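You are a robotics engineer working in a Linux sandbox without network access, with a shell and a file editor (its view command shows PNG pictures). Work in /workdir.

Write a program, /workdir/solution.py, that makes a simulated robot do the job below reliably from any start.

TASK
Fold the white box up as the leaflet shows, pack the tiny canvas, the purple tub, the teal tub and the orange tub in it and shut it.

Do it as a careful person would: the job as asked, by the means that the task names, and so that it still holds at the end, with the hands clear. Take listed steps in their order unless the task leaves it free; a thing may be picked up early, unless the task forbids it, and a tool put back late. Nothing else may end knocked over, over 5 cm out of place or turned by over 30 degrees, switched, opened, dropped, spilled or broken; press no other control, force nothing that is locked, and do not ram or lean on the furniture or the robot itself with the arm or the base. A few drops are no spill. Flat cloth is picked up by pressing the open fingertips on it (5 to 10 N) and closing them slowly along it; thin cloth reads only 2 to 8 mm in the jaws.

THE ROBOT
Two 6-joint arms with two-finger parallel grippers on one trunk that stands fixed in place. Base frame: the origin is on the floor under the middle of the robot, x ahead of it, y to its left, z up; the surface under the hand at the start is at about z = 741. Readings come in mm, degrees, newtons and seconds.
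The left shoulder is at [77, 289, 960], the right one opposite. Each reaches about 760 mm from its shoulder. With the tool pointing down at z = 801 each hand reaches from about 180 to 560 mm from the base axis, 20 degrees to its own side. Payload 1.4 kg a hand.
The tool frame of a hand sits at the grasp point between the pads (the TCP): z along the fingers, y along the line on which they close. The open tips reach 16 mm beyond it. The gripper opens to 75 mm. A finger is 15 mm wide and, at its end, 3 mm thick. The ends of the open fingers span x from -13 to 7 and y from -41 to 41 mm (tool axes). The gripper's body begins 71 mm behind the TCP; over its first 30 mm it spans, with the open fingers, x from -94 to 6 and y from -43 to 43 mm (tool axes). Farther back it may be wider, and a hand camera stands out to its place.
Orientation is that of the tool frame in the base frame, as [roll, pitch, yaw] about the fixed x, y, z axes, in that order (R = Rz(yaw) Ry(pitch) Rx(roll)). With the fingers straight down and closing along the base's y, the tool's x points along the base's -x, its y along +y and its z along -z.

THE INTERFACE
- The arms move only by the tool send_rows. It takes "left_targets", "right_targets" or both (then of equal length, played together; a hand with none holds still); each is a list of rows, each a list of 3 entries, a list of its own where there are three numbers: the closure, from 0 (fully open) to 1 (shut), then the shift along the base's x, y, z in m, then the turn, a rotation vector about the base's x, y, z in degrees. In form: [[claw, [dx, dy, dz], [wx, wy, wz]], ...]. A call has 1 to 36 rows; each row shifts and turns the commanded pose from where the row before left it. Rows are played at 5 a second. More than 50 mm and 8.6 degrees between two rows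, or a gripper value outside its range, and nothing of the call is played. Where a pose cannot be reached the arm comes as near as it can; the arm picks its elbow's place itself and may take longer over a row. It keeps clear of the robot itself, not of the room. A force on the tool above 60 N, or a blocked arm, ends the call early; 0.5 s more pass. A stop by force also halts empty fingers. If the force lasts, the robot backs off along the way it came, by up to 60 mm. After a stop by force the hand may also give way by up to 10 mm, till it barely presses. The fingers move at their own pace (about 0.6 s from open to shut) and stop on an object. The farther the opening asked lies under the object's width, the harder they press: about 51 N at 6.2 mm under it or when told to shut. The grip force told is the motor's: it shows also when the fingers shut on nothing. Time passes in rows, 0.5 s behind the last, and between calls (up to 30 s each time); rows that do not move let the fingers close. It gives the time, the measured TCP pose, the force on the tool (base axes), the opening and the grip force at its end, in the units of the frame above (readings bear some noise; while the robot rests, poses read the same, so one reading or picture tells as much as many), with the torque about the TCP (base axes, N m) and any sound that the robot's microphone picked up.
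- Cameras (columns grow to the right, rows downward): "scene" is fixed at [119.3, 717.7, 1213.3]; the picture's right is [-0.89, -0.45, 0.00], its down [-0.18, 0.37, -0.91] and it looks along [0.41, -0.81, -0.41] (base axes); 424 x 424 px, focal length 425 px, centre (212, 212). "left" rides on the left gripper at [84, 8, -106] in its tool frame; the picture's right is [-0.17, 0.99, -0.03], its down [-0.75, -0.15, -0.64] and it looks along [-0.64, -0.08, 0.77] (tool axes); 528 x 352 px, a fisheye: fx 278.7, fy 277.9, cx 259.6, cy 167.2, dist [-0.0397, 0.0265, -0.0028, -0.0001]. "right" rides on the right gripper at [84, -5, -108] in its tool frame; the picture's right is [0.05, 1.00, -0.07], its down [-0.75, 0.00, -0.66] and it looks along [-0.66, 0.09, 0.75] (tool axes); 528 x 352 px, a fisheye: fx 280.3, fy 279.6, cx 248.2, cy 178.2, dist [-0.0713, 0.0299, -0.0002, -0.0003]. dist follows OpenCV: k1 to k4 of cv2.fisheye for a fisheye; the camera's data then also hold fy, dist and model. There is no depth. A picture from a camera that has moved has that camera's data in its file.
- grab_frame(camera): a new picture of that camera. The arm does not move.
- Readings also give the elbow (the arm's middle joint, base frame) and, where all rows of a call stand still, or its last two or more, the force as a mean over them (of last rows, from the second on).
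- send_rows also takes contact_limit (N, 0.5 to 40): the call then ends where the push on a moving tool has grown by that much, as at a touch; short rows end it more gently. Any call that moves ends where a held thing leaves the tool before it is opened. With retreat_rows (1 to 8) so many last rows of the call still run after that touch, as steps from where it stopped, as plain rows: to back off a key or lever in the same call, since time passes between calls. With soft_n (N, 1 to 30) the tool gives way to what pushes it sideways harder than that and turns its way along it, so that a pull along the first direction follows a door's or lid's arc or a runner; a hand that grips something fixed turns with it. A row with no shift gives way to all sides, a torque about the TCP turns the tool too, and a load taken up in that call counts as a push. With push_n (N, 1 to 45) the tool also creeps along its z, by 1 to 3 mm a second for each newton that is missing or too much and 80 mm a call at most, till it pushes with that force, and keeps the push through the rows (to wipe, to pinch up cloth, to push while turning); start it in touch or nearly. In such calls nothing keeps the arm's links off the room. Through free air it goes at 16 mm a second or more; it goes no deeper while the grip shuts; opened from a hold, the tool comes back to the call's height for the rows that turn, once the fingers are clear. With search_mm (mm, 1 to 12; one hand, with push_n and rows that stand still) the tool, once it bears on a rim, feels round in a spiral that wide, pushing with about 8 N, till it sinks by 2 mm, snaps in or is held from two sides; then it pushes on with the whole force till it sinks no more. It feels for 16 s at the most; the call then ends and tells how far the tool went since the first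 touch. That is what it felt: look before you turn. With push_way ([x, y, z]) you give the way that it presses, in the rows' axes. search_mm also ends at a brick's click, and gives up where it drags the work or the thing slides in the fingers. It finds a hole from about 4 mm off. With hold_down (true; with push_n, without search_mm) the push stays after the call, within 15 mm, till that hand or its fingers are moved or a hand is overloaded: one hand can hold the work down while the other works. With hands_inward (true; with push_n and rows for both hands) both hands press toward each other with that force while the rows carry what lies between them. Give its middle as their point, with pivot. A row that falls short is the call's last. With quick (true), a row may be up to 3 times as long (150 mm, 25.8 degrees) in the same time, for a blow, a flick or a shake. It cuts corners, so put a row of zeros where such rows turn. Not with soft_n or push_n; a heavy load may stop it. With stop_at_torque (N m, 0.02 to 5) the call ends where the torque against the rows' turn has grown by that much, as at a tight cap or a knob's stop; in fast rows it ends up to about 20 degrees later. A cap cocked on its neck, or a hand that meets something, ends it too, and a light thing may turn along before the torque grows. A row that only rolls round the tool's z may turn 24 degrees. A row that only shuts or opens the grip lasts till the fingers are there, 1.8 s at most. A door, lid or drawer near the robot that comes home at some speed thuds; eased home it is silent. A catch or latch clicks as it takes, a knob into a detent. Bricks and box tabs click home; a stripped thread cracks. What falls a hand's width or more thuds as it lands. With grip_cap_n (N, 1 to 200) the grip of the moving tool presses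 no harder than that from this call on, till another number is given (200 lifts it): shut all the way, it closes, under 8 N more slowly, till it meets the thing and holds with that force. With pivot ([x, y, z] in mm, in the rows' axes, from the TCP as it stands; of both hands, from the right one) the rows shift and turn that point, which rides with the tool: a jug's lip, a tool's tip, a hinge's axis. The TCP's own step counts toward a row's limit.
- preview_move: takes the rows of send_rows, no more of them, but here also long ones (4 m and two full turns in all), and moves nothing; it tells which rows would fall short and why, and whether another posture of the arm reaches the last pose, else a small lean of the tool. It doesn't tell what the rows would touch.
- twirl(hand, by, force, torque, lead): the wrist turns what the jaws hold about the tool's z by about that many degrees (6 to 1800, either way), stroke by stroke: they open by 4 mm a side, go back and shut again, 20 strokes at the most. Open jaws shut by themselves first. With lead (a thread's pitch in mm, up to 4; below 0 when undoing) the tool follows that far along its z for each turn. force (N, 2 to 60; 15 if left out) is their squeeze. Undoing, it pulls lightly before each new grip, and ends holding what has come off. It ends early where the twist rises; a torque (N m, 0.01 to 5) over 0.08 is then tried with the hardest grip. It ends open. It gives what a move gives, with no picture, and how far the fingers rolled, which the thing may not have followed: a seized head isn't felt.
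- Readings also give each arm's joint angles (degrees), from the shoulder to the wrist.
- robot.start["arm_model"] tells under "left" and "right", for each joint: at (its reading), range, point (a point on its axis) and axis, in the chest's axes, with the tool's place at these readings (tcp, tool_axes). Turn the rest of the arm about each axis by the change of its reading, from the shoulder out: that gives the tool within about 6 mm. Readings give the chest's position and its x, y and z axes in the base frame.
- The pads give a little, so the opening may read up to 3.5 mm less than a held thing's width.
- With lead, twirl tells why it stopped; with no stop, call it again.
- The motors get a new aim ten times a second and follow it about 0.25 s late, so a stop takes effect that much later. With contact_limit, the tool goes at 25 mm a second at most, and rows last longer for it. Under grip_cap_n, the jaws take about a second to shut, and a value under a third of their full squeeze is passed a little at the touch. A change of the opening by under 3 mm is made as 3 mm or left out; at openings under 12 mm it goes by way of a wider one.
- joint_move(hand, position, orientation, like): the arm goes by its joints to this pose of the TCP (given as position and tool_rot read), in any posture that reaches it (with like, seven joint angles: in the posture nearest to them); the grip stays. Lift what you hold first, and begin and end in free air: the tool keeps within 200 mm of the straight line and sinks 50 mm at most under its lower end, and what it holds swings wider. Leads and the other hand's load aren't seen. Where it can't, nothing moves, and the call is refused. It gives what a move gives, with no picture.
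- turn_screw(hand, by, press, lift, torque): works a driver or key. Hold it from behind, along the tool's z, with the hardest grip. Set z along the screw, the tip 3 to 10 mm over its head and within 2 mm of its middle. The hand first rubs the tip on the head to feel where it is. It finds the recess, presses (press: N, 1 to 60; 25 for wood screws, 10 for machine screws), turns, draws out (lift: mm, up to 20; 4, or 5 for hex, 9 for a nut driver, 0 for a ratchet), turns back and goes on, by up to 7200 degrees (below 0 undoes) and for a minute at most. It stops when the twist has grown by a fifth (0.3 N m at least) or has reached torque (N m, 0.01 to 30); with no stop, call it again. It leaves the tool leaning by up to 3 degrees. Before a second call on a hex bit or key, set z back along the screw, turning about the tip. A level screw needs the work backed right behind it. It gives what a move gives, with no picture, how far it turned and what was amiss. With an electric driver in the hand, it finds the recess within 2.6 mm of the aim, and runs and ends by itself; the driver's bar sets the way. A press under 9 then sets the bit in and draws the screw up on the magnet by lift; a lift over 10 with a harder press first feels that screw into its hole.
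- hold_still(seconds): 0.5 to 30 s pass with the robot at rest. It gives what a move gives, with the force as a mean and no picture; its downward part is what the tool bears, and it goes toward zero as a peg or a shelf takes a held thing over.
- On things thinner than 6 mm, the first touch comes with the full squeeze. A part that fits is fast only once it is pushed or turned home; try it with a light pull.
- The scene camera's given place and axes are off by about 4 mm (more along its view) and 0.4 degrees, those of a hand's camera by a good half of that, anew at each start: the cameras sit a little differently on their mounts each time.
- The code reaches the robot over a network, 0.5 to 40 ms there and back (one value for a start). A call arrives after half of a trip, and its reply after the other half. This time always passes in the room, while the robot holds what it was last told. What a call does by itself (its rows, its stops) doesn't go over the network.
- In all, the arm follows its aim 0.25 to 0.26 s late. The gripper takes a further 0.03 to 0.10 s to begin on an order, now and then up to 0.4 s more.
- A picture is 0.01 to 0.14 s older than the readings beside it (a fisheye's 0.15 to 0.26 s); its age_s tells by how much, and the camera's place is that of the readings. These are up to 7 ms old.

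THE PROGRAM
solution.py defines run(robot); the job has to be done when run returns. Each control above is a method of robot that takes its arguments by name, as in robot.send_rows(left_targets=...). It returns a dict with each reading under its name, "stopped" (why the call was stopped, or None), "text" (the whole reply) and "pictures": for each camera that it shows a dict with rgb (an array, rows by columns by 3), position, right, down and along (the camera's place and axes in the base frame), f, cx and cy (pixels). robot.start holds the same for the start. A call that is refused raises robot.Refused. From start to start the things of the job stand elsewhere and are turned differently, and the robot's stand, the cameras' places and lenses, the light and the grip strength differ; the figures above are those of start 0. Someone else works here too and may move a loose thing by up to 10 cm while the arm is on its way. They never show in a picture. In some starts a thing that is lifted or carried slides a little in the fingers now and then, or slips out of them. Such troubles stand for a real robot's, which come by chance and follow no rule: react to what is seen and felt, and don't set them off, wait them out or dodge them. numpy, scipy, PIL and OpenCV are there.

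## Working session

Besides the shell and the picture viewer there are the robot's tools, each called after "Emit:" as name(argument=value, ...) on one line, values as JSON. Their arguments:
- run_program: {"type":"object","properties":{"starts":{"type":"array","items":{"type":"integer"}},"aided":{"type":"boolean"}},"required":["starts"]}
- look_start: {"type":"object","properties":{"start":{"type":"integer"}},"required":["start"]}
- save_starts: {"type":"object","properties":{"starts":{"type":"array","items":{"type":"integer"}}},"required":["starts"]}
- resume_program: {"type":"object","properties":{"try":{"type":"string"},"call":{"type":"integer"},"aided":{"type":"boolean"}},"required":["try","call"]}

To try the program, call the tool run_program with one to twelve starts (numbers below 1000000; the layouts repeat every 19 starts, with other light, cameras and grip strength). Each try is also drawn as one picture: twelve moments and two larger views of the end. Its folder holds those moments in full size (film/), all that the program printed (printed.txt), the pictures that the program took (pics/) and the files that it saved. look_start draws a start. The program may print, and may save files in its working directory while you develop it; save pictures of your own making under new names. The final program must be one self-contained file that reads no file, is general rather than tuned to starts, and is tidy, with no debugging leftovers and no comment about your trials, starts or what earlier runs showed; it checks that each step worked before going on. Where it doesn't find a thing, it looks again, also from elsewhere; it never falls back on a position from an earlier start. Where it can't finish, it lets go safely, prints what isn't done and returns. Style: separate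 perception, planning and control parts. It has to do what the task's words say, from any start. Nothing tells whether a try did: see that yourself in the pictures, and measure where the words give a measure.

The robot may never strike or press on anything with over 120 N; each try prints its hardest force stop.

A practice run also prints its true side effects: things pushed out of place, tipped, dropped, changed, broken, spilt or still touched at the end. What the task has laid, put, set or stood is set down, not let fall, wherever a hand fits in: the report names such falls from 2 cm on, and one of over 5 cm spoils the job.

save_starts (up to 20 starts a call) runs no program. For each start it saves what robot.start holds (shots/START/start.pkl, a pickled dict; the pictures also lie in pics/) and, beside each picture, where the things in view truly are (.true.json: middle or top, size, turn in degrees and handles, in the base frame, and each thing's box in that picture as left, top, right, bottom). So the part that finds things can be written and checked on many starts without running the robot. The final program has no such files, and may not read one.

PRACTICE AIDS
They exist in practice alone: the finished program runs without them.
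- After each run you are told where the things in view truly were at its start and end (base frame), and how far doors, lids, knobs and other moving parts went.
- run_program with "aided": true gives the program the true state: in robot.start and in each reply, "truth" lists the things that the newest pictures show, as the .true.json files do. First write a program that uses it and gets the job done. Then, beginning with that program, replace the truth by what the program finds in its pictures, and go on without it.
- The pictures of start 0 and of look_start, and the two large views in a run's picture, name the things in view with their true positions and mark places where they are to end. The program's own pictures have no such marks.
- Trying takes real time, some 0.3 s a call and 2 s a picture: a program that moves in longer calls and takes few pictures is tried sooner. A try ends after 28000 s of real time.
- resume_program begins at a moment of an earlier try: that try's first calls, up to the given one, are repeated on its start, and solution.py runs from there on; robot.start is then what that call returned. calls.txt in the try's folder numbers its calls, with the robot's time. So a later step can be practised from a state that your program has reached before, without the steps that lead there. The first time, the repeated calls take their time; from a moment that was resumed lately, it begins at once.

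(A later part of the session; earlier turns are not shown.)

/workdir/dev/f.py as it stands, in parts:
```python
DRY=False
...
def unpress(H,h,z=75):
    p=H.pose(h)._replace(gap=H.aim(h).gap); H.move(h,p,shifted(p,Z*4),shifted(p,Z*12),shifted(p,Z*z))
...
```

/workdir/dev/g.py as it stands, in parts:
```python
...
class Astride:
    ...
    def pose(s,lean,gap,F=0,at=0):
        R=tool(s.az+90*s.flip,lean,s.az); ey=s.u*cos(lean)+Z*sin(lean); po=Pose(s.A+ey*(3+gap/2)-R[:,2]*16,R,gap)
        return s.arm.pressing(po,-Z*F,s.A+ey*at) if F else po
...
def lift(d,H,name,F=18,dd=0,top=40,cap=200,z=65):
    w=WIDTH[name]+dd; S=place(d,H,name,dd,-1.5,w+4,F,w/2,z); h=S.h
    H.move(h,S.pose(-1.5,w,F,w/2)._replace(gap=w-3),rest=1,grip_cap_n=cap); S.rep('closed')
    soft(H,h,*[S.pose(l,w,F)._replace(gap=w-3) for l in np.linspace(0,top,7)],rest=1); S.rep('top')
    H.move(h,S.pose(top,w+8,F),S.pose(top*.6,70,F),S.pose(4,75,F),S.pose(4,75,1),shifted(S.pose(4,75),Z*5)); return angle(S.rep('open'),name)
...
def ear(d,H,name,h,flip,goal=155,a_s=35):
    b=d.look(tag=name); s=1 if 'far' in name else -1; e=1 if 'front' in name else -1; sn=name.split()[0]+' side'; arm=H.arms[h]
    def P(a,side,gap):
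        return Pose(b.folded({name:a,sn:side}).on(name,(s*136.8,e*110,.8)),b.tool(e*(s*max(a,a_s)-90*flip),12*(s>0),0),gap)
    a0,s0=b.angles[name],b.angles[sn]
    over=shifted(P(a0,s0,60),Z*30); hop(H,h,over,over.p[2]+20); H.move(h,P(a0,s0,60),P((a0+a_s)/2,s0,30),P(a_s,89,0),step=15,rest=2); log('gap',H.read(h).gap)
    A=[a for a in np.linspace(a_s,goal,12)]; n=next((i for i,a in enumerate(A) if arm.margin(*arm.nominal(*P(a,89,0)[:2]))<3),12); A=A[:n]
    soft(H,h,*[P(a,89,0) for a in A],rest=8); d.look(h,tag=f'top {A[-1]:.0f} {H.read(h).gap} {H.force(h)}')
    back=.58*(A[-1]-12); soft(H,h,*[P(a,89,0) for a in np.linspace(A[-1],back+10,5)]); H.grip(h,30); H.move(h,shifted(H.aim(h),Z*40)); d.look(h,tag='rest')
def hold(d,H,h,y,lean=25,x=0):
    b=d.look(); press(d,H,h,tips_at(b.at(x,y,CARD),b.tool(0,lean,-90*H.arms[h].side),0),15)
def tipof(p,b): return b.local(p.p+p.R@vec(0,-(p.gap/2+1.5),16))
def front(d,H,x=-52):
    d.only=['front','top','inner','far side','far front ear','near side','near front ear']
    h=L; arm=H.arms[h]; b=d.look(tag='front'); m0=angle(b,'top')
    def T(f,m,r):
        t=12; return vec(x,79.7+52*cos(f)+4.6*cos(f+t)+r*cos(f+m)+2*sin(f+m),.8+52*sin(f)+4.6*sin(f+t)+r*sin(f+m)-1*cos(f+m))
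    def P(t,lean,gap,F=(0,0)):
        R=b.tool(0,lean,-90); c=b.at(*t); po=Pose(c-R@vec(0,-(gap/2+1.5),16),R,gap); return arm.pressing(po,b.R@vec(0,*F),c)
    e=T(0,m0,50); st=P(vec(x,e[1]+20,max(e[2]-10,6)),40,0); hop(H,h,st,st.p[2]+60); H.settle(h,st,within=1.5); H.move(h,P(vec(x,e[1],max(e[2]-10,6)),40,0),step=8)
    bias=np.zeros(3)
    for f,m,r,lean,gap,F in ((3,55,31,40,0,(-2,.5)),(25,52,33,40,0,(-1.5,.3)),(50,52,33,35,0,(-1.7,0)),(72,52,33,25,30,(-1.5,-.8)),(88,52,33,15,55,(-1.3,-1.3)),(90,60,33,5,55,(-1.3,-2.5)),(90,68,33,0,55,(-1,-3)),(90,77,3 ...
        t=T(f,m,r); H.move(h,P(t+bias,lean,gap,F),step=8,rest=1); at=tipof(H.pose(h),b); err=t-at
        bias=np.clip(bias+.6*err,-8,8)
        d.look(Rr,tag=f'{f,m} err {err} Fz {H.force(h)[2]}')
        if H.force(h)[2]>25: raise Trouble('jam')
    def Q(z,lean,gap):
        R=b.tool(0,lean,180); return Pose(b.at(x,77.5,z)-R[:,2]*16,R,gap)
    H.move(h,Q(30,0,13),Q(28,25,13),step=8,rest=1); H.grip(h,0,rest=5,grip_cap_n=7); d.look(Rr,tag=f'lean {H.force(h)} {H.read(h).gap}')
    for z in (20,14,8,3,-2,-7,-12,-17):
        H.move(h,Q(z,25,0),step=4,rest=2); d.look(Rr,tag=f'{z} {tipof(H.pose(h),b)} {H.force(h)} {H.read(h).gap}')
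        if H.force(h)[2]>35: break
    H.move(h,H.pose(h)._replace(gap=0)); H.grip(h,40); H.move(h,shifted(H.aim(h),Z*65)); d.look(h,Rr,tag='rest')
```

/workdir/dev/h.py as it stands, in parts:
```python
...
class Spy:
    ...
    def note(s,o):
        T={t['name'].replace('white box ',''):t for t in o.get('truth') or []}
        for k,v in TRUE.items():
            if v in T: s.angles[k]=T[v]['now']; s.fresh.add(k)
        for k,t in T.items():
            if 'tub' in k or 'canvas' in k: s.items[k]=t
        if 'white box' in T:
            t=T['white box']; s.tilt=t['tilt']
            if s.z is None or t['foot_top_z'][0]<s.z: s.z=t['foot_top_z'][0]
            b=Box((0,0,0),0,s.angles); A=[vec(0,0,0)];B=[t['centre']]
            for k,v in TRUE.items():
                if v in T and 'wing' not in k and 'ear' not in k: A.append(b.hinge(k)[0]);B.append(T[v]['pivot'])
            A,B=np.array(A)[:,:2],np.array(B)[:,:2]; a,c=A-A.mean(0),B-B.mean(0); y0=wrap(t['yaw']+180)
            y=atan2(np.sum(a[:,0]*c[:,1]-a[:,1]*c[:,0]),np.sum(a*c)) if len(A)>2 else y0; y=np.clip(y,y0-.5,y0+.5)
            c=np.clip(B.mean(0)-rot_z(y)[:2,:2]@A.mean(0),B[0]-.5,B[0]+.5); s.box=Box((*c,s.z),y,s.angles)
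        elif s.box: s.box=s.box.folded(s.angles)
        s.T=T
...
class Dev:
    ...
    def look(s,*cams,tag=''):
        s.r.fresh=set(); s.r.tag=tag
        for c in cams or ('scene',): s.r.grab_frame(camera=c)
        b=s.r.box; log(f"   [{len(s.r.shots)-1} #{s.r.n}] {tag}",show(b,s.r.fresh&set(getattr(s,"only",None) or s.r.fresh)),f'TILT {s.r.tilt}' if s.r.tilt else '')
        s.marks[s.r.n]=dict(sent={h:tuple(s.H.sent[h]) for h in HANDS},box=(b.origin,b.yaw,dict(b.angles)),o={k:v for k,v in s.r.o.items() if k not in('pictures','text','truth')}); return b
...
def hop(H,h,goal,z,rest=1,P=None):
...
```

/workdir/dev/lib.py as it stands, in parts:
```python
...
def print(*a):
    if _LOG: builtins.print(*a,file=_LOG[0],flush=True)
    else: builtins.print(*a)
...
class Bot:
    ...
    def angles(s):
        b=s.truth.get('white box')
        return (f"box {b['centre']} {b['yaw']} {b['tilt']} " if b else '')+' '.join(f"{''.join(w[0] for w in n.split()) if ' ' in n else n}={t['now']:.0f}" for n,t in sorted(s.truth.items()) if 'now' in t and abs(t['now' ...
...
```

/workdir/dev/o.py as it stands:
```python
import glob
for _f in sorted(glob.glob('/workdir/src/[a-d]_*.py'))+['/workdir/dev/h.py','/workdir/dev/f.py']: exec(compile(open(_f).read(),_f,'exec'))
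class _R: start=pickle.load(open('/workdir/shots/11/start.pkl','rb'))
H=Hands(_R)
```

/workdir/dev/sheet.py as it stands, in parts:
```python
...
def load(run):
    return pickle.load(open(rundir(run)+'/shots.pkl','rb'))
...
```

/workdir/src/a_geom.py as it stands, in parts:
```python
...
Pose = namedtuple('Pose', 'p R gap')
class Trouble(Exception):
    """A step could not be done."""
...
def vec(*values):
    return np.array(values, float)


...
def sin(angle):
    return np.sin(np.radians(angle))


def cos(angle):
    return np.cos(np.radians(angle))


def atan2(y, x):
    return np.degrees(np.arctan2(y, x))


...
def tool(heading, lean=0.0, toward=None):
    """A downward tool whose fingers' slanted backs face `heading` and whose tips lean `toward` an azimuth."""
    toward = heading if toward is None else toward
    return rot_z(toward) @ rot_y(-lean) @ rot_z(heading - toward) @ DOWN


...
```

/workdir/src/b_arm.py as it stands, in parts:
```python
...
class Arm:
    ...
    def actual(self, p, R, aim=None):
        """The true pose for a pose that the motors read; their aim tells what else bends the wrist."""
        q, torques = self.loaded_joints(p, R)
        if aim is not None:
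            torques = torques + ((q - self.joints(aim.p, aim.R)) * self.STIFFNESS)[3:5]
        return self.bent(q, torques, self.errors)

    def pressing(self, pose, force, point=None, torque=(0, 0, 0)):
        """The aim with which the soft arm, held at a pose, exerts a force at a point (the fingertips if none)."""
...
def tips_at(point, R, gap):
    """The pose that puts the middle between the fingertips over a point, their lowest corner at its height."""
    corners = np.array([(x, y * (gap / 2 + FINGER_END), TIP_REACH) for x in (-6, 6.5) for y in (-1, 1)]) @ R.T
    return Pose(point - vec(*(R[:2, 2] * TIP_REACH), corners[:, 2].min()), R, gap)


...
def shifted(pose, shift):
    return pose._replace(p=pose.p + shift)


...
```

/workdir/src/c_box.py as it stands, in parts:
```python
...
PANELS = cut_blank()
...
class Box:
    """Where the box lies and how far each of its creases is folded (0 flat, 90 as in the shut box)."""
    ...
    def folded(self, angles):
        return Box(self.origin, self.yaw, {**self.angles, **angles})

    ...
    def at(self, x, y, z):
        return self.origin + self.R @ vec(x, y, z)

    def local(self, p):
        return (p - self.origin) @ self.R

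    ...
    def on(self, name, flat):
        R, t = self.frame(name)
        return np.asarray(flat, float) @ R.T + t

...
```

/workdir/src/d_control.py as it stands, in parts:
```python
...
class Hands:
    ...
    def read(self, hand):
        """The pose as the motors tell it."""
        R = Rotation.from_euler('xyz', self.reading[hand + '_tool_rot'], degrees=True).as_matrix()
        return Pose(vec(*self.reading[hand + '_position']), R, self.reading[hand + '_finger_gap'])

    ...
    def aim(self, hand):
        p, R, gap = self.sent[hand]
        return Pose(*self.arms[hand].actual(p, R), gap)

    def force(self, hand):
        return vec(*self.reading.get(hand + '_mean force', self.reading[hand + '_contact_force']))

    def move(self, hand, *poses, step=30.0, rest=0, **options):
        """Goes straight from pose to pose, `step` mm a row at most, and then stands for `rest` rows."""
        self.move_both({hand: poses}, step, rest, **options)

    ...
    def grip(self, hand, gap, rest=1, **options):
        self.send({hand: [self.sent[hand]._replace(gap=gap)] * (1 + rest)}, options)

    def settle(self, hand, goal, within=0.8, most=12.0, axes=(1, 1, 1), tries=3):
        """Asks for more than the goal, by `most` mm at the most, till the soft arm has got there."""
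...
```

```bash
cd /workdir/dev; cat >> g.py <<'E'
def pinch_front(d,H,x=-40):
    b=d.look(); po=tips_at(b.at(x,77.4,30),b.tool(0),30); hop(H,L,shifted(po,Z*35),po.p[2]+60); H.settle(L,shifted(po,Z*35),within=2); H.move(L,shifted(H.aim(L),-Z*35),rest=1); H.grip(L,0,rest=2,grip_cap_n=30); H.move(L,shifted(H.aim(L),-Z*4))
def lid_T(bk,l,r,off=3): return vec(0,-79.7-52*cos(bk)-r*cos(bk+l)-off*sin(bk+l),.8+52*sin(bk)+r*sin(bk+l)-1*cos(bk+l))
def lid_P(H,b,t,lean,F=(0,0)):
    R=b.tool(0,lean,90); c=b.at(*t); return H.arms[Rr].pressing(Pose(c-R[:,2]*16,R,0),b.R@vec(0,*F),c)
E
cat > x1.py <<'E'
START=11; RESUME=(42,441)
def main(d,H):
    d.only=['back','lid','flap','far wing','near wing','far side','near side','far back ear','near back ear']
    unpress(H,Rr); pinch_front(d,H); b=d.look(tag='flap'); h=Rr
    def G(a,gap): return Pose(b.folded({'back':a}).on('flap',(0,-320,.8)),b.tool(0,a-5,-90),gap)
    o=shifted(G(0,40),Z*35); hop(H,h,o,o.p[2]+30); H.move(h,G(0,40),rest=1); H.grip(h,0,rest=2); H.move(h,*[G(a,0) for a in range(5,41,5)],rest=3); d.look(h,tag='lifted')
    H.move(h,*[G(a,0) for a in (30,20,15)]); H.grip(h,40); H.move(h,shifted(H.aim(h),Z*50)); b=d.look(h,'scene',tag='rest'); a0=b.angles['back'] or 14
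    e=lid_T(a0,0,152); st=lid_P(H,b,e+vec(0,-20,-25),40); hop(H,h,st,st.p[2]+90); H.move(h,lid_P(H,b,e+vec(0,10,-25),40))
    bias=np.zeros(3)
    for bk,l,r,lean,F in ((30,5,125,40,(.5,.5)),(50,8,120,40,(.6,.3)),(70,8,120,35,(.8,0)),(88,10,120,30,(.9,0)),(90,22,120,25,(1,-.4)),(90,32,118,20,(1,-.7)),(88,45,116,15,(.7,-1)),(85,58,116,10,(.3,-1)),(82,70,116,5,(0,-1)),(80,80,116,0,(0,-1)),(80,88,116,0,(0,-1)),(84,90,116,0,(0,-1)),(90,90,116,0,(1,-3)),(91,90,116,0,(3,-10))):
        t=lid_T(bk,l,r); H.move(h,lid_P(H,b,t+bias,lean,F),step=10,rest=1); p=H.pose(h); err=t-b.local(p.p+p.R[:,2]*16); bias=np.clip(bias+.6*err,-8,8)
        d.look(L,'scene',tag=f'{bk,l} err {err} Fz {H.force(h)[2]}')
        if l==22:
            H.grip(L,30); H.move(L,shifted(H.aim(L),Z*40)); H.move(L,tips_at(b.at(-40,110,70),b.tool(0,30,-90),0),tips_at(b.at(-40,86,35),b.tool(0,30,-90),0))
        if H.force(h)[2]>25: raise Trouble('jam')
    unpress(H,h,30); d.look(h,'scene',tag='30'); H.move(h,shifted(H.aim(h),vec(0,-60,110)),rest=5); d.look(h,'scene',tag='rest')
E
./mx f.py g.py x1.py
```

```text
calls
451
ERR (Trouble('the right hand cannot reach [ 352. -152.  910.]'), [534, 711, 379, 382, 409])
```

```bash
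cd /workdir/dev; sed -i 's/b.tool(0,a-5,-90),gap)/b.R@rot_x(-(a-5)*.85)@tool(0,22,0),gap)/' x1.py; ./mx f.py g.py x1.py
```

```text
calls
496
ERR (Trouble('the right hand cannot reach [360.  95. 829.]'), [534, 716, 379, 382, 409])
```

```bash
cd /workdir/dev; sed -i 's/lid_P(H,b,t+bias,lean,F)/lid_P(H,b,t+bias,max(lean,12),F)/' x1.py; ./mx f.py g.py x1.py
```

```text
calls
511
```

Emit:
resume_program(try="042_start11", call=441, aided=true)

```text
start 11: the program ran to its end; ended at 595 s after 71 calls; force stops 0; side effects: none; picture: runs/043_start11/film.png
truly, at the start (base frame, mm): white box middle [379.0, 136.0, 748.0], turned -178.0 degrees; tiny canvas middle [520.0, -329.0, 756.0], turned -7.0 degrees; white box inside top [380.0, 135.0, 749.0], turned -178.0 degrees; purple tub middle [561.0, 151.0, 763.0], turned 79.0 degrees; teal tub middle [564.0, -135.0, 763.0], turned 59.0 degrees; orange tub middle [572.0, 44.0, 763.0], turned -57.0 degrees; white box right side middle [267.0, 133.0, 748.0], turned to -0.0 degrees (shut 90.0, open 0.0); white box right back ear middle [271.0, 28.0, 748.0], turned to 0.0 degrees (shut 90.0, open 0.0); white box back wall middle [382.0, 30.0, 748.0], turned to -0.0 degrees (shut 90.0, open 0.0); white box right front ear middle [265.0, 239.0, 748.0], turned to -0.0 degrees (shut 90.0, open 0.0); white box front wall middle [376.0, 242.0, 748.0], turned to -0.0 degrees (shut 90.0, open 0.0); white box right lid wing middle [283.0, -78.0, 748.0], turned to 0.0 degrees (shut 90.0, open 0.0); white box lid flap middle [388.0, -170.0, 748.0], turned to 0.0 degrees (shut 90.0, open 0.0); white box wall top middle [376.0, 270.0, 748.0], turned to -0.0 degrees (shut 90.0, open 0.0); white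 box lid middle [385.0, -72.0, 748.0], turned to 0.0 degrees (shut 90.0, open 0.0); white box left side middle [492.0, 139.0, 748.0], turned to -0.0 degrees (shut 90.0, open 0.0)
truly, at the end (base frame, mm): white box middle [358.0, 67.0, 748.0], turned 179.0 degrees; tiny canvas middle [520.0, -329.0, 756.0], turned -7.0 degrees; white box inside top [358.0, 66.0, 749.0], turned 179.0 degrees; purple tub middle [561.0, 151.0, 763.0], turned 79.0 degrees; teal tub middle [569.0, -139.0, 768.0], turned 88.0 degrees; orange tub middle [572.0, 44.0, 763.0], turned -57.0 degrees; white box wall top middle [360.0, 144.0, 800.0], turned to 87.9 degrees (shut 90.0, open 0.0); white box front wall middle [360.0, 147.0, 774.0], turned to 89.5 degrees (shut 90.0, open 0.0); white box inner wall middle [360.0, 141.0, 775.0], turned to 91.3 degrees (shut 90.0, open 0.0); white box right front ear middle [260.0, 174.0, 772.0], turned to -22.0 degrees (shut 90.0, open 0.0); white box right side middle [268.0, 69.0, 774.0], turned to 80.9 degrees (shut 90.0, open 0.0); white box left side middle [445.0, 65.0, 774.0], turned to 89.2 degrees (shut 90.0, open 0.0); white box right back ear middle [293.0, -13.0, 778.0], turned to 81.9 degrees (shut 90.0, open 0.0); white box left back ear middle [415.0, -17.0, 774.0], turned to 79.7 degrees (shut 90.0, open 0.0); white box back wall middle [356.0, -39.0, 748.0], turned to 0.0 degrees (shut 90.0, open 0.0); white box left lid wing middle [436.0, -130.0, 801.0], turned to 90.4 degrees (shut 90.0, open 0.0)
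truly, parts that move: white box right side turns from 90 (shut) to 0 (open) degrees: -0 at the start, -0 to 80.9 on the way, 80.9 at the end; white box right back ear turns from 90 (shut) to 0 (open) degrees: 0 at the start, 0 to 82.1 on the way, 81.9 at the end; white box back wall turns from 90 (shut) to 0 (open) degrees: -0 at the start, -0 to 0.1 on the way, 0 at the end; white box right front ear turns from 90 (shut) to 0 (open) degrees: -0 at the start, -22 to -0 on the way, -22 at the end; white box front wall turns from 90 (shut) to 0 (open) degrees: -0 at the start, -0 to 90.5 on the way, 89.5 at the end; white box right lid wing turns from 90 (shut) to 0 (open) degrees: 0 at the start, 0 to 88.8 on the way, 88.8 at the end; white box lid flap turns from 90 (shut) to 0 (open) degrees: 0 at the start, 0 to 85.5 on the way, 80.9 at the end; white box wall top turns from 90 (shut) to 0 (open) degrees: -0 at the start, -0 to 89.9 on the way, 87.9 at the end
```

```bash
cd /workdir/dev && ./l; python3 sheet.py last "[4,10,14,22,26,28,30,34,36,37]" 0.75
```

```text
 [0 #443] [358 64] -1.7 fs=89 fbe=79 ns=81 nbe=82 
[1 #449] flap [358 64] -1.8 fs=89 fbe=79 ns=81 nbe=82 
[2 #454] lifted [358 62] -1.9 lid=31 flap=72 fw=90 ns=81 nw=89 
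[4 #459] rest [358 61] -1.9 lid=7 flap=81 fw=90 ns=81 nw=89 
[6 #464] (30, 5) err [-2.3 15 10.3] Fz 5.2 [358 74] -1.6 lid=35 flap=81 fw=90 ns=81 nw=89 
[8 #467] (50, 8) err [-0.4 -4.8 -2.1] Fz 0.0 [358 74] -1.8 lid=67 flap=81 fw=90 ns=81 nw=89 
[10 #470] (70, 8) err [0.4 -3.3 -2.2] Fz -0.6 [358 74] -1.8 lid=71 flap=81 fw=90 ns=81 nw=89 
[12 #473] (88, 10) err [0.3 -3 -1.1] Fz -0.6 [358 72] -1.9 fs=89 fbe=80 ns=81 nbe=82 
[14 #476] (90, 22) err [-0.8 0.6 -0.3] Fz -1.1 [358 72] -1.8 fs=89 fbe=80 ns=81 nbe=82 
[16 #482] (90, 32) err [0.4 -0.2 0] Fz 0.0 [358 66] -1.4 fs=89 fbe=80 ns=81 nbe=82 
[18 #485] (88, 45) err [-0.6 1.1 -0.6] Fz -0.9 [358 66] -1.4 fs=89 fbe=80 ns=81 nbe=82 
[20 #488] (85, 58) err [1 2.4 -0.1] Fz -0.6 [358 66] -1.4 fs=89 fbe=80 ns=81 nbe=82 
[22 #491] (82, 70) err [1.1 1.8 0.6] Fz -0.1 [358 66] -1.4 fs=89 fbe=80 ns=81 nbe=82 
[24 #494] (80, 80) err [2.1 -0.2 0.8] Fz -0.8 [358 66] -1.4 fs=89 fbe=80 ns=81 nbe=82 
[26 #497] (80, 88) err [-0.4 0.9 0.6] Fz 0.8 [358 66] -1.4 fs=89 fbe=80 ns=81 nbe=82 
[28 #500] (84, 90) err [-0.5 1.4 1] Fz 0.0 [358 66] -1.4 fs=89 fbe=80 ns=81 nbe=82 
[30 #503] (90, 90) err [-1.7 -1.6 0.6] Fz -0.2 [358 66] -1.4 fs=89 fbe=80 ns=81 nbe=82 
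[32 #506] (91, 90) err [-3.6 -1.5 8] Fz 1.1 [358 66] -1.4 fs=89 fbe=80 ns=81 nbe=82 
[34 #509] 30 [358 66] -1.4 lid=25 fs=89 fbe=80 ns=81 nbe=82 
[36 #512] rest [358 66] -1.4 fs=89 fbe=80 fw=90 ns=81 nbe=82 
```

View /workdir/v/s.png

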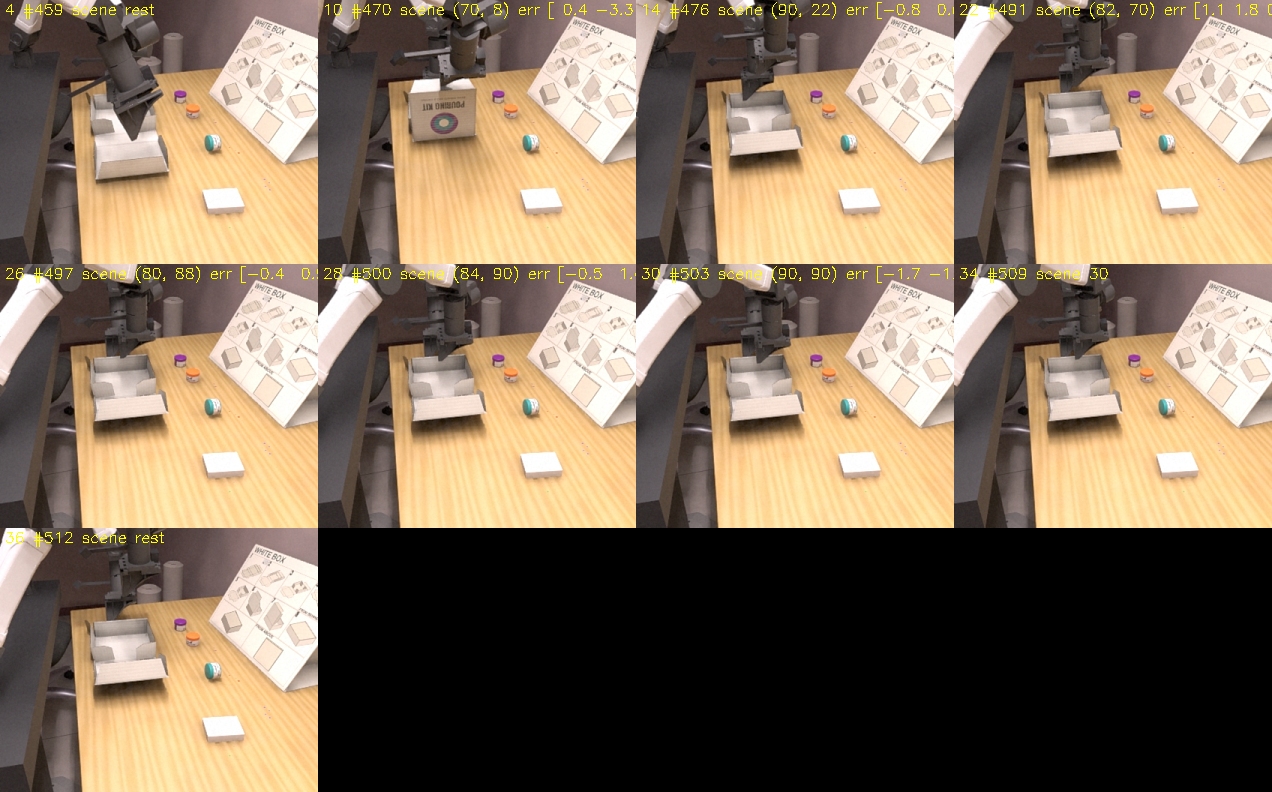

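```bash
cd /workdir/dev && python3 - <<'E'
from o import *
S=pickle.load(open('/workdir/runs/043_start11/shots.pkl','rb'))
for i in (2,5,7,9):
    s=S[i]; b=Box(*s['box']); H.reading=s['o']; H.arms[Rr].errors=s['extra'][Rr]; p=H.arms[Rr].actual(*H.read(Rr)[:2]); print(i,s['cam'],b.local(p[0]+p[1][:,2]*16),s['o']['right_finger_gap'],s['o']['right_contact_force'],s['o']['left_contact_force'],[(k,s['T'][k]['now'],b.local(vec(*s['T'][k]['pivot']))) for k in ('back wall','lid','lid flap') if k in s['T']])
E
python3 sheet.py last "[2,7,9]" 1
```

```text
2 right [   6.6 -224.1  144.2] 1.1 [-1.0, -0.9, -0.9] [-0.6, 0.5, 8.1] [('lid', 30.8, array([  -0.4, -130.6,   17. ])), ('lid flap', 72.3, array([  -0.1, -232.6,  129. ]))]
5 left [   0.1 -254.6   89.3] 0.0 [0.9, -9.2, 5.2] [-0.5, 6.4, 9.3] [('lid', 35.2, array([  -0.3, -131.7,    1. ])), ('lid flap', 80.9, array([   0.1, -255.8,   89. ]))]
7 left [  -0.1 -186.9  144.7] 0.0 [1.4, -0.9, 0.0] [1.1, 5.1, 9.2] [('lid', 67.0, array([  -0.4, -131.6,    3. ])), ('lid flap', 80.9, array([   0.4, -186.6,  145. ]))]
9 left [  -0.6 -134.6  169.5] 0.0 [-1.4, -0.6, -0.6] [-1.7, 3.9, 8.4] [('lid', 71.4, array([  -0.3, -131.6,   11. ])), ('lid flap', 80.9, array([   0.3, -151.6,  162. ]))]
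```

View /workdir/v/s.png

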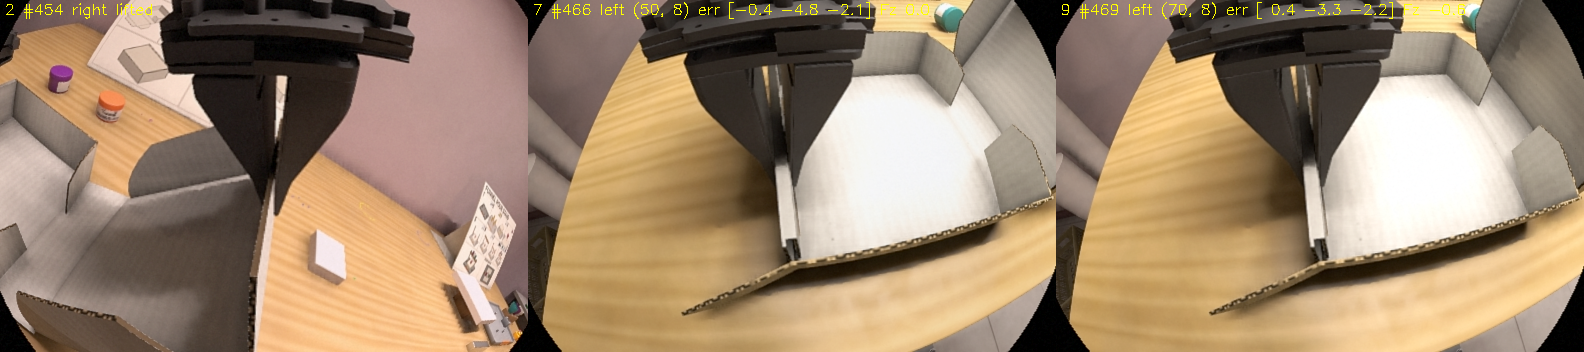

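```bash
cd /workdir/dev; python3 - <<'E'
s=open('h.py').read()
s=s.replace("""        if 'white box' in T:
""","""        if s.box and 'back wall' not in T:
            if 'lid' in T:
                q=s.box.local(vec(*T['lid']['pivot'])); s.angles['back']=atan2(q[2]-.8,-79.7-q[1]); s.fresh.add('back')
            elif 'lid flap' in T:
                q=s.box.local(vec(*T['lid flap']['pivot']))-vec(0,-79.7,.8); l=np.degrees(np.arccos(np.clip((q[1]**2+q[2]**2-52**2-152.1**2)/2/52/152.1,-1,1)))
                s.angles['lid']=l; s.angles['back']=atan2(q[2],-q[1])-atan2(152.1*sin(l),52+152.1*cos(l)); s.fresh|={'back','lid'}
        if 'white box' in T:
""")
open('h.py','w').write(s)
s=open('x1.py').read()
s=s.replace("pinch_front(d,H); b=","pinch_front(d,H); ear(d,H,'far back ear',Rr,1,165,80); b=")
s=s.replace("a0=b.angles['back'] or 14","a0,l0=b.angles['back'],b.angles['lid']+14*DRY")
s=s.replace("e=lid_T(a0,0,152); st=lid_P(H,b,e+vec(0,-20,-25),40)","e=lid_T(a0,l0,152); e[2]=max(6,e[2]-25); st=lid_P(H,b,e+vec(0,-20,0),40)").replace("e+vec(0,10,-25)","e+vec(0,20,0)")
s=s.replace("d.look(L,'scene',tag=f'{bk","d.look(Rr,'scene',tag=f'{bk")
open('x1.py','w').write(s)
E
./mx f.py g.py x1.py
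```

```text
call 451 arm gap -16 body 64 [321.1 138.6 788.4] [435.3  19.4 799.9]
call 453 arm gap -16 body 64 [321.1 138.6 788.4] [411.7  -7.9 800.3]
calls
520
```

```bash
cd /workdir/dev; cat > x2.py <<'E'
START=11; RESUME=(29,285)
def main(d,H):
    d.only=['far side','far front ear','near side','near front ear']
    h=L; arm=H.arms[h]; hold(d,H,Rr,-165)
    for s,F in ((-1,25),(1,25)):
        b=d.look(); R=b.tool(-90,8 if s<0 else 0,0)
        def P(a,r=42,off=4): return tips_at(b.at(s*(86+r*cos(a)+off*sin(a)),25,r*sin(a)+.8-1*cos(a)),R,0)
        hop(H,h,P(65),b.origin[2]+100); H.move(h,*[arm.pressing(P(a),b.R@vec(-s*sin(a),0,cos(a))*3) for a in np.linspace(75,140,8)],rest=1)
        for k in range(2): H.move(h,arm.pressing(H.pose(h)._replace(gap=0),b.R@vec(-s*.2,0,-1)*F),step=5,rest=3)
        d.look(h,Rr,tag=f'F {F} {H.force(h)} {tipof(H.pose(h),b)}')
        H.move(h,H.pose(h)._replace(gap=0),step=5); H.move(h,*[P(a) for a in np.linspace(140,65,10)],shifted(P(65),Z*50)); d.look(h,Rr,tag='rest')
    d.only=['top','inner']; unpress(H,Rr)
    a=lift(d,H,'top',top=46,dd=-3)+12*DRY; H.move(L,shifted(H.aim(L),Z*50))
    d.only=[n for n in PANELS if 'side' in n or 'back' in n]
    hold(d,H,L,110,10); ear(d,H,'far back ear',Rr,1,165); ear(d,H,'near back ear',Rr,-1,165); unpress(H,L)
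    d.only=[n for n in PANELS if 'side' in n or 'front' in n]+['top','inner']
    hold(d,H,Rr,-165); ear(d,H,'far front ear',L,1,158); ear(d,H,'near front ear',L,-1,158); unpress(H,Rr)
    hold(d,H,Rr,-38,15,-10); front(d,H); unpress(H,Rr); pinch_front(d,H)
    d.only=None; d.look('scene',L,Rr)
E
python3 - <<'E'
s=open('g.py').read()
s=s.replace("H.move(h,P(a0,s0,60),P((a0+a_s)/2,s0,30),P(a_s,89,0),step=15,rest=2)","H.move(h,P(a0,s0,60),P((a0+a_s)/2,s0,40),P(a_s,89,20),P(a_s,89,0),step=12,rest=2,grip_cap_n=200)")
s=s.replace("        d.look(Rr,tag=f'{f,m} err {err} Fz {H.force(h)[2]}')","        if m in (60,88,112,140): d.look(Rr,tag=f'{f,m} err {err} Fz {H.force(h)[2]}')")
s=s.replace("for z in (20,14,8,3,-2,-7,-12,-17):","for z in (10,3,-3,-9,-15):").replace("        if H.force(h)[2]>35: break","        if H.force(h)[2]>35 or 'click' in H.reading['text']: break")
open('g.py','w').write(s)
E
cp x1.py x_lid.py; ./mx f.py g.py x2.py
```

```text
calls
415
```

Emit:
resume_program(try="029_start11", call=285, aided=true)

```text
start 11: the program ran to its end; ended at 537 s after 134 calls; force stops 0; side effects: kit box front is still touched; kit box inner is still touched; picture: runs/044_start11/film.png
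truly, at the start (base frame, mm): white box middle [379.0, 136.0, 748.0], turned -178.0 degrees; tiny canvas middle [520.0, -329.0, 756.0], turned -7.0 degrees; white box inside top [380.0, 135.0, 749.0], turned -178.0 degrees; purple tub middle [561.0, 151.0, 763.0], turned 79.0 degrees; teal tub middle [564.0, -135.0, 763.0], turned 59.0 degrees; orange tub middle [572.0, 44.0, 763.0], turned -57.0 degrees; white box right side middle [267.0, 133.0, 748.0], turned to -0.0 degrees (shut 90.0, open 0.0); white box right back ear middle [271.0, 28.0, 748.0], turned to 0.0 degrees (shut 90.0, open 0.0); white box back wall middle [382.0, 30.0, 748.0], turned to -0.0 degrees (shut 90.0, open 0.0); white box right front ear middle [265.0, 239.0, 748.0], turned to -0.0 degrees (shut 90.0, open 0.0); white box front wall middle [376.0, 242.0, 748.0], turned to -0.0 degrees (shut 90.0, open 0.0); white box right lid wing middle [283.0, -78.0, 748.0], turned to 0.0 degrees (shut 90.0, open 0.0); white box lid flap middle [388.0, -170.0, 748.0], turned to 0.0 degrees (shut 90.0, open 0.0); white box wall top middle [376.0, 270.0, 748.0], turned to -0.0 degrees (shut 90.0, open 0.0); white box lid middle [385.0, -72.0, 748.0], turned to 0.0 degrees (shut 90.0, open 0.0); white box left side middle [492.0, 139.0, 748.0], turned to -0.0 degrees (shut 90.0, open 0.0)
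truly, at the end (base frame, mm): white box middle [358.0, 67.0, 748.0], turned -178.0 degrees; tiny canvas middle [520.0, -329.0, 756.0], turned -7.0 degrees; white box inside top [358.0, 66.0, 749.0], turned -178.0 degrees; purple tub middle [561.0, 151.0, 763.0], turned 79.0 degrees; teal tub middle [569.0, -139.0, 768.0], turned 88.0 degrees; orange tub middle [572.0, 44.0, 763.0], turned -57.0 degrees; white box right front ear middle [298.0, 142.0, 774.0], turned to 89.6 degrees (shut 90.0, open 0.0); white box wall top middle [355.0, 144.0, 800.0], turned to 88.4 degrees (shut 90.0, open 0.0); white box inner wall middle [355.0, 142.0, 775.0], turned to 92.1 degrees (shut 90.0, open 0.0); white box front wall middle [355.0, 147.0, 774.0], turned to 90.0 degrees (shut 90.0, open 0.0); white box right back ear middle [303.0, -12.0, 774.0], turned to 90.3 degrees (shut 90.0, open 0.0); white box right side middle [272.0, 64.0, 774.0], turned to 89.2 degrees (shut 90.0, open 0.0); white box left back ear middle [420.0, -9.0, 774.0], turned to 87.3 degrees (shut 90.0, open 0.0); white box back wall middle [362.0, -38.0, 748.0], turned to -0.0 degrees (shut 90.0, open 0.0); white box left side middle [444.0, 71.0, 774.0], turned to 89.2 degrees (shut 90.0, open 0.0); white box lid middle [367.0, -140.0, 748.0], turned to -0.0 degrees (shut 90.0, open 0.0)
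truly, parts that move: white box right side turns from 90 (shut) to 0 (open) degrees: -0 at the start, -0 to 152.4 on the way, 89.2 at the end; white box right back ear turns from 90 (shut) to 0 (open) degrees: 0 at the start, -23.9 to 164.2 on the way, 90.3 at the end; white box back wall turns from 90 (shut) to 0 (open) degrees: -0 at the start, -11.2 to 0.2 on the way, -0 at the end; white box right front ear turns from 90 (shut) to 0 (open) degrees: -0 at the start, -23.7 to 157.6 on the way, 89.6 at the end; white box front wall turns from 90 (shut) to 0 (open) degrees: -0 at the start, -1 to 90.5 on the way, 90 at the end; white box right lid wing turns from 90 (shut) to 0 (open) degrees: 0 at the start, 0 to 89 on the way, 88.9 at the end; white box lid flap turns from 90 (shut) to 0 (open) degrees: 0 at the start, 0 to 82.5 on the way, 82.4 at the end; white box wall top turns from 90 (shut) to 0 (open) degrees: -0 at the start, -1.5 to 89.7 on the way, 88.4 at the end
```

```bash
cd /workdir/dev && ./l | grep -vE "^#[0-9]+ t=|^gap|(back|front) ear \["
```

```text
 [0 #286] [371 64] 3.0 fs=77 ffe=-1 ns=77 
[1 #290] [371 64] 3.0 fs=77 ns=77 
[3 #296] F 25 [-4.5 -0.5 22.4] [-46.7 27.1 22.9] [371 64] 3.0 ns=152 nfe=-20 
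[5 #300] rest [371 64] 3.0 ns=88 nfe=-8 
[6 #301] [371 64] 3.0 ns=88 nfe=-8 
[8 #307] F 25 [5.9 -1.4 26.9] [45.9 34.2 14.3] [371 64] 3.0 fs=154 ffe=-25 
[10 #311] rest [371 64] 3.0 fs=90 ffe=-13 
[11 #313] top [371 65] 3.0 
[12 #318] closed gap 50.3 f 12.2 Fz 19 pin [2.3 0.6] [371 64] 3.0 inner=1 
[13 #320] top gap 49.3 f 6.6 Fz 16 pin [6.8 3.4] [371 64] 3.0 top=3 inner=45 
[14 #322] open gap 75.0 f 0.1 Fz -1 pin [1 7.2] [370 64] 2.8 top=-2 inner=14 
[15 #324] [370 64] 2.8 fbe=-13 nbe=-8 
[17 #332] top 165 1.7 [-2.3 3.2 8.2] [362 62] -1.8 fs=94 fbe=158 ns=87 
[18 #336] rest [367 62] 0.8 fs=91 fbe=88 ns=87 
[20 #341] top 165 1.1 [1.2 6.2 0.9] [366 61] 0.6 fs=91 fbe=88 ns=88 nbe=164 
[21 #345] rest [366 61] 0.6 fs=91 fbe=88 ns=88 nbe=90 
[22 #347] [365 61] 1.0 top=1 inner=14 fs=91 ffe=-13 ns=88 nfe=-8 
[24 #356] top 158 2.0 [-2.8 0.9 8.5] [360 63] 2.7 front=3 fs=92 ffe=155 TILT 3 
[25 #360] rest [360 64] 2.6 front=1 fs=90 ffe=85 
[27 #365] top 158 1.0 [0.4 -0.6 -0.7] [359 64] 2.7 ns=90 nfe=158 
[28 #369] rest [359 64] 2.7 ns=88 nfe=86 
[29 #371] [358 65] 2.6 top=1 ffe=85 ns=88 nfe=86 
[30 #375] front [358 65] 2.7 top=1 inner=14 fs=90 ffe=85 ns=88 nfe=86 
[31 #385] (90, 60) err [-1.1 0.6 0.9] Fz 3.5 [358 65] 2.5 front=90 top=14 inner=47 fs=87 ffe=90 ns=87 nfe=90 
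[32 #389] (90, 88) err [-0.7 -2.5 0.1] Fz 3.1 [358 65] 2.5 front=88 top=14 inner=77 fs=87 ffe=90 ns=87 nfe=90 
[33 #392] (90, 112) err [-0.4 -3.4 0.2] Fz 1.7 [358 65] 2.6 front=89 top=13 inner=105 fs=87 ffe=90 ns=87 nfe=90 
[34 #395] (90, 140) err [0 -0.2 -0.8] Fz 2.3 [358 65] 2.6 front=90 top=10 inner=131 fs=87 ffe=90 ns=87 nfe=90 
#396 ['stopped in row 5 (left hand): the held thing left the tool; the commanded pose is now the measured one'] 
[35 #399] lean [-1.2 0.1 1.9] 5.9 [358 65] 2.6 front=90 top=53 inner=126 fs=88 ffe=90 ns=88 nfe=90 
[36 #401] 10 [-57.4 73.9 26.2] [5.3 -0.5 21.5] 6.0 [358 65] 2.8 front=90 top=56 inner=124 fs=88 ffe=90 ns=88 nfe=90 
[37 #403] 3 [-58.6 74.6 23.1] [2.9 -0.1 28.1] 6.3 [358 65] 2.8 front=90 top=73 inner=108 fs=89 ffe=90 ns=89 nfe=90 
#404 ['heard: click, click'] 
[38 #405] -3 [-59.7 75.4 20.4] [-0.3 -0.1 32.8] 6.4 [358 65] 2.8 front=90 top=89 inner=92 fs=89 ffe=90 ns=89 nfe=90 
[40 #410] rest [358 66] 2.5 front=90 top=88 inner=91 fs=89 ns=89 nfe=90 
[41 #412] [358 66] 2.5 front=90 top=88 inner=91 fs=89 ns=89 nfe=90 
[44 #419] [358 67] 2.2 front=90 top=88 inner=92 fs=89 fbe=87 ns=89 nfe=90 nbe=90 
```

```bash
cd /workdir/dev; sed -e "s/RESUME=(42,441)/RESUME=(44,419)/" -e "s/unpress(H,Rr); pinch_front(d,H); ear(d,H,'far back ear',Rr,1,165,80); //" -e "s/,'far side','near side'//" x_lid.py > x1.py; ./mx f.py g.py x1.py
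```

```text
calls
483
```

Emit:
resume_program(try="044_start11", call=419, aided=true)

```text
start 11: the program ran to its end; ended at 584 s after 64 calls; force stops 0; side effects: none; picture: runs/045_start11/film.png
truly, at the start (base frame, mm): white box middle [379.0, 136.0, 748.0], turned -178.0 degrees; tiny canvas middle [520.0, -329.0, 756.0], turned -7.0 degrees; white box inside top [380.0, 135.0, 749.0], turned -178.0 degrees; purple tub middle [561.0, 151.0, 763.0], turned 79.0 degrees; teal tub middle [564.0, -135.0, 763.0], turned 59.0 degrees; orange tub middle [572.0, 44.0, 763.0], turned -57.0 degrees; white box right side middle [267.0, 133.0, 748.0], turned to -0.0 degrees (shut 90.0, open 0.0); white box right back ear middle [271.0, 28.0, 748.0], turned to 0.0 degrees (shut 90.0, open 0.0); white box back wall middle [382.0, 30.0, 748.0], turned to -0.0 degrees (shut 90.0, open 0.0); white box right front ear middle [265.0, 239.0, 748.0], turned to -0.0 degrees (shut 90.0, open 0.0); white box front wall middle [376.0, 242.0, 748.0], turned to -0.0 degrees (shut 90.0, open 0.0); white box right lid wing middle [283.0, -78.0, 748.0], turned to 0.0 degrees (shut 90.0, open 0.0); white box lid flap middle [388.0, -170.0, 748.0], turned to 0.0 degrees (shut 90.0, open 0.0); white box wall top middle [376.0, 270.0, 748.0], turned to -0.0 degrees (shut 90.0, open 0.0); white box lid middle [385.0, -72.0, 748.0], turned to 0.0 degrees (shut 90.0, open 0.0); white box left side middle [492.0, 139.0, 748.0], turned to -0.0 degrees (shut 90.0, open 0.0)
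truly, at the end (base frame, mm): white box middle [357.0, 71.0, 748.0], turned -177.0 degrees; tiny canvas middle [520.0, -329.0, 756.0], turned -7.0 degrees; white box inside top [357.0, 69.0, 749.0], turned -177.0 degrees; purple tub middle [561.0, 151.0, 763.0], turned 79.0 degrees; teal tub middle [569.0, -139.0, 768.0], turned 88.0 degrees; orange tub middle [572.0, 44.0, 763.0], turned -57.0 degrees; white box right front ear middle [295.0, 144.0, 774.0], turned to 89.6 degrees (shut 90.0, open 0.0); white box wall top middle [352.0, 148.0, 800.0], turned to 89.1 degrees (shut 90.0, open 0.0); white box front wall middle [352.0, 150.0, 774.0], turned to 89.5 degrees (shut 90.0, open 0.0); white box inner wall middle [352.0, 145.0, 775.0], turned to 90.1 degrees (shut 90.0, open 0.0); white box left front ear middle [409.0, 151.0, 774.0], turned to 89.6 degrees (shut 90.0, open 0.0); white box right side middle [270.0, 65.0, 774.0], turned to 89.3 degrees (shut 90.0, open 0.0); white box left side middle [443.0, 76.0, 774.0], turned to 89.3 degrees (shut 90.0, open 0.0); white box right back ear middle [303.0, -10.0, 774.0], turned to 90.1 degrees (shut 90.0, open 0.0); white box left back ear middle [420.0, -4.0, 774.0], turned to 87.2 degrees (shut 90.0, open 0.0); white box back wall middle [363.0, -35.0, 749.0], turned to 2.0 degrees (shut 90.0, open 0.0)
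truly, parts that move: white box right side turns from 90 (shut) to 0 (open) degrees: -0 at the start, -0 to 152.4 on the way, 89.3 at the end; white box right back ear turns from 90 (shut) to 0 (open) degrees: 0 at the start, -23.9 to 164.2 on the way, 90.1 at the end; white box back wall turns from 90 (shut) to 0 (open) degrees: -0 at the start, -11.2 to 2 on the way, 2 at the end; white box right front ear turns from 90 (shut) to 0 (open) degrees: -0 at the start, -23.7 to 157.6 on the way, 89.6 at the end; white box front wall turns from 90 (shut) to 0 (open) degrees: -0 at the start, -1 to 90.5 on the way, 89.5 at the end; white box right lid wing turns from 90 (shut) to 0 (open) degrees: 0 at the start, 0 to 89 on the way, 88.9 at the end; white box lid flap turns from 90 (shut) to 0 (open) degrees: 0 at the start, 0 to 100.2 on the way, 84.5 at the end; white box wall top turns from 90 (shut) to 0 (open) degrees: -0 at the start, -1.5 to 91.1 on the way, 89.1 at the end
```

```bash
cd /workdir/dev && ./l; python3 sheet.py last "[4,10,14,22,26,28,30,34,36]" 0.75
```

```text
 [0 #420] flap [358 67] 2.3 fbe=87 nbe=90 
[1 #425] lifted [358 64] 2.3 back=30 lid=14 flap=79 fw=90 nw=89 TILT 1 
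[3 #430] rest [358 64] 2.4 back=4 lid=-2 flap=83 nw=89 
[5 #435] (30, 5) err [-2.7 14.7 10.6] Fz 3.2 [357 79] 3.1 lid=34 flap=100 fw=90 nw=89 
[7 #438] (50, 8) err [-0.4 -4.9 -2.7] Fz 1.6 [356 78] 2.8 back=1 lid=66 flap=89 fw=90 nw=89 
[9 #441] (70, 8) err [1.2 -3.2 -2.9] Fz 0.0 [356 77] 2.7 back=17 lid=70 flap=84 fw=90 nw=89 
[11 #444] (88, 10) err [0.4 -1.6 -0.8] Fz 0.0 [356 76] 2.7 back=18 lid=76 flap=84 fw=90 nw=89 
[13 #447] (90, 22) err [-0.9 -0 -1] Fz 0.3 [356 76] 2.6 back=2 fbe=87 nbe=90 
[15 #453] (90, 32) err [-0.8 -1.6 0.1] Fz 0.5 [356 70] 3.4 back=2 fbe=87 nbe=90 
[17 #456] (88, 45) err [-0.8 0.9 0.9] Fz 0.1 [356 70] 3.4 back=2 fbe=87 nbe=90 
[19 #459] (85, 58) err [1.8 2 0.6] Fz 0.3 [356 70] 3.4 back=2 fbe=87 nbe=90 
[21 #462] (82, 70) err [1.5 3 -0] Fz 0.2 [356 70] 3.4 back=2 fbe=87 nbe=90 
[23 #465] (80, 80) err [1.1 1.3 0.6] Fz -0.2 [356 70] 3.4 back=2 fbe=87 nbe=90 
[25 #468] (80, 88) err [-0.5 0.2 -0.2] Fz 0.8 [356 70] 3.4 back=2 fbe=87 nbe=90 
[27 #471] (84, 90) err [0.6 -0.4 -0.9] Fz 0.0 [356 70] 3.4 back=2 fbe=87 nbe=90 
[29 #474] (90, 90) err [-1.6 -2.7 4.1] Fz -0.9 [356 70] 3.4 back=2 fbe=87 nbe=90 
[31 #477] (91, 90) err [-4.5 -2.8 6.8] Fz 1.5 [356 70] 3.4 back=2 fbe=87 nbe=90 
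[33 #480] 30 [356 70] 3.4 back=2 fbe=87 nbe=90 
[35 #483] rest [356 70] 3.4 back=2 fbe=87 nbe=90 
```

View /workdir/v/s.png

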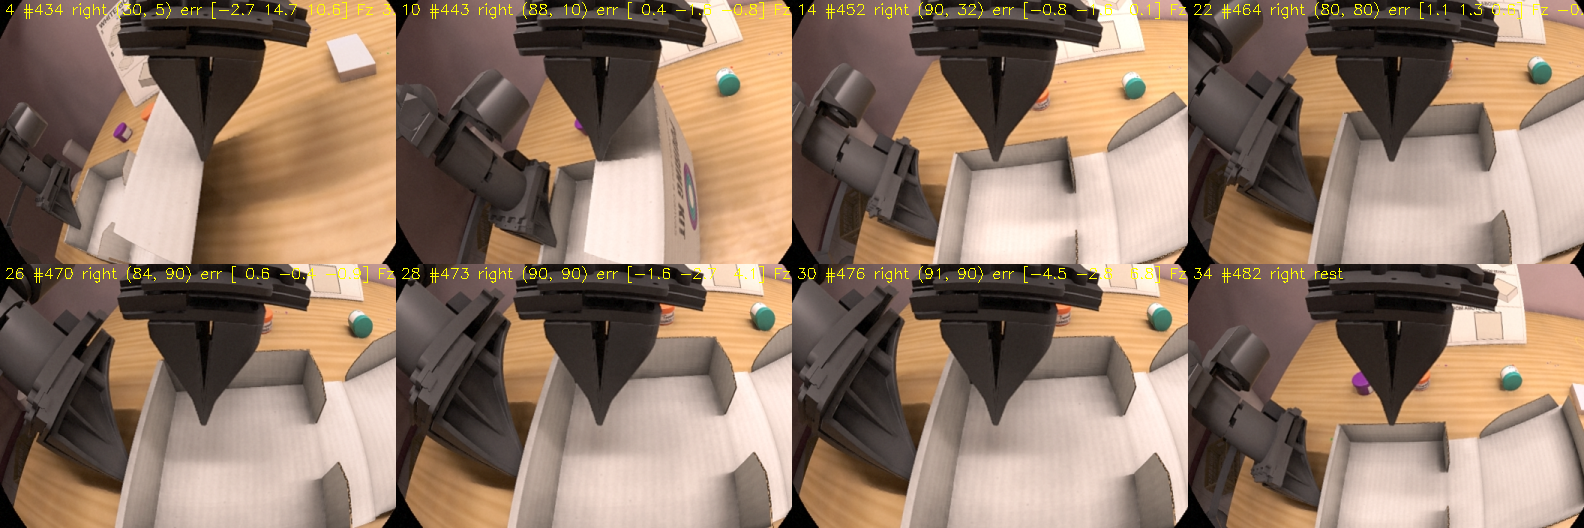

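```bash
cd /workdir/dev; python3 - <<'E'
s=open('x1.py').read()
s=s.replace("b.folded({'back':a})","b.folded({'back':a*.12,'lid':a})").replace("range(5,41,5)","range(5,46,5)").replace("for a in (30,20,15)","for a in (35,25,15)").replace("(a-5)*.85","(a-5)*.9")
s=s.replace("lid_P(H,b,e+vec(0,-20,0),40)","lid_P(H,b,e+vec(0,-20,0),48)").replace("lid_P(H,b,e+vec(0,20,0),40)","lid_P(H,b,e+vec(0,20,0),48)")
s=s.replace("((30,5,125,40,(.5,.5)),(50,8,120,40,(.6,.3)),(70,8,120,35,(.8,0)),(88,10,120,30,(.9,0)),(90,22,120,25,(1,-.4)),(90,32,118,20,(1,-.7)),","((5,25,125,48,(1,.5)),(20,32,116,48,(1,.3)),(45,32,116,40,(.8,0)),(70,32,116,30,(.9,0)),(88,33,116,25,(1,-.4)),").replace("if l==22","if l==33")
s=s.replace("        if H.force(h)[2]>25","        if not DRY and abs(d.r.box.angles['back']-bk)>45: raise Trouble('lost')\n        if H.force(h)[2]>25")
open('x1.py','w').write(s)
E
./mx f.py g.py x1.py
```

```text
calls
480
```

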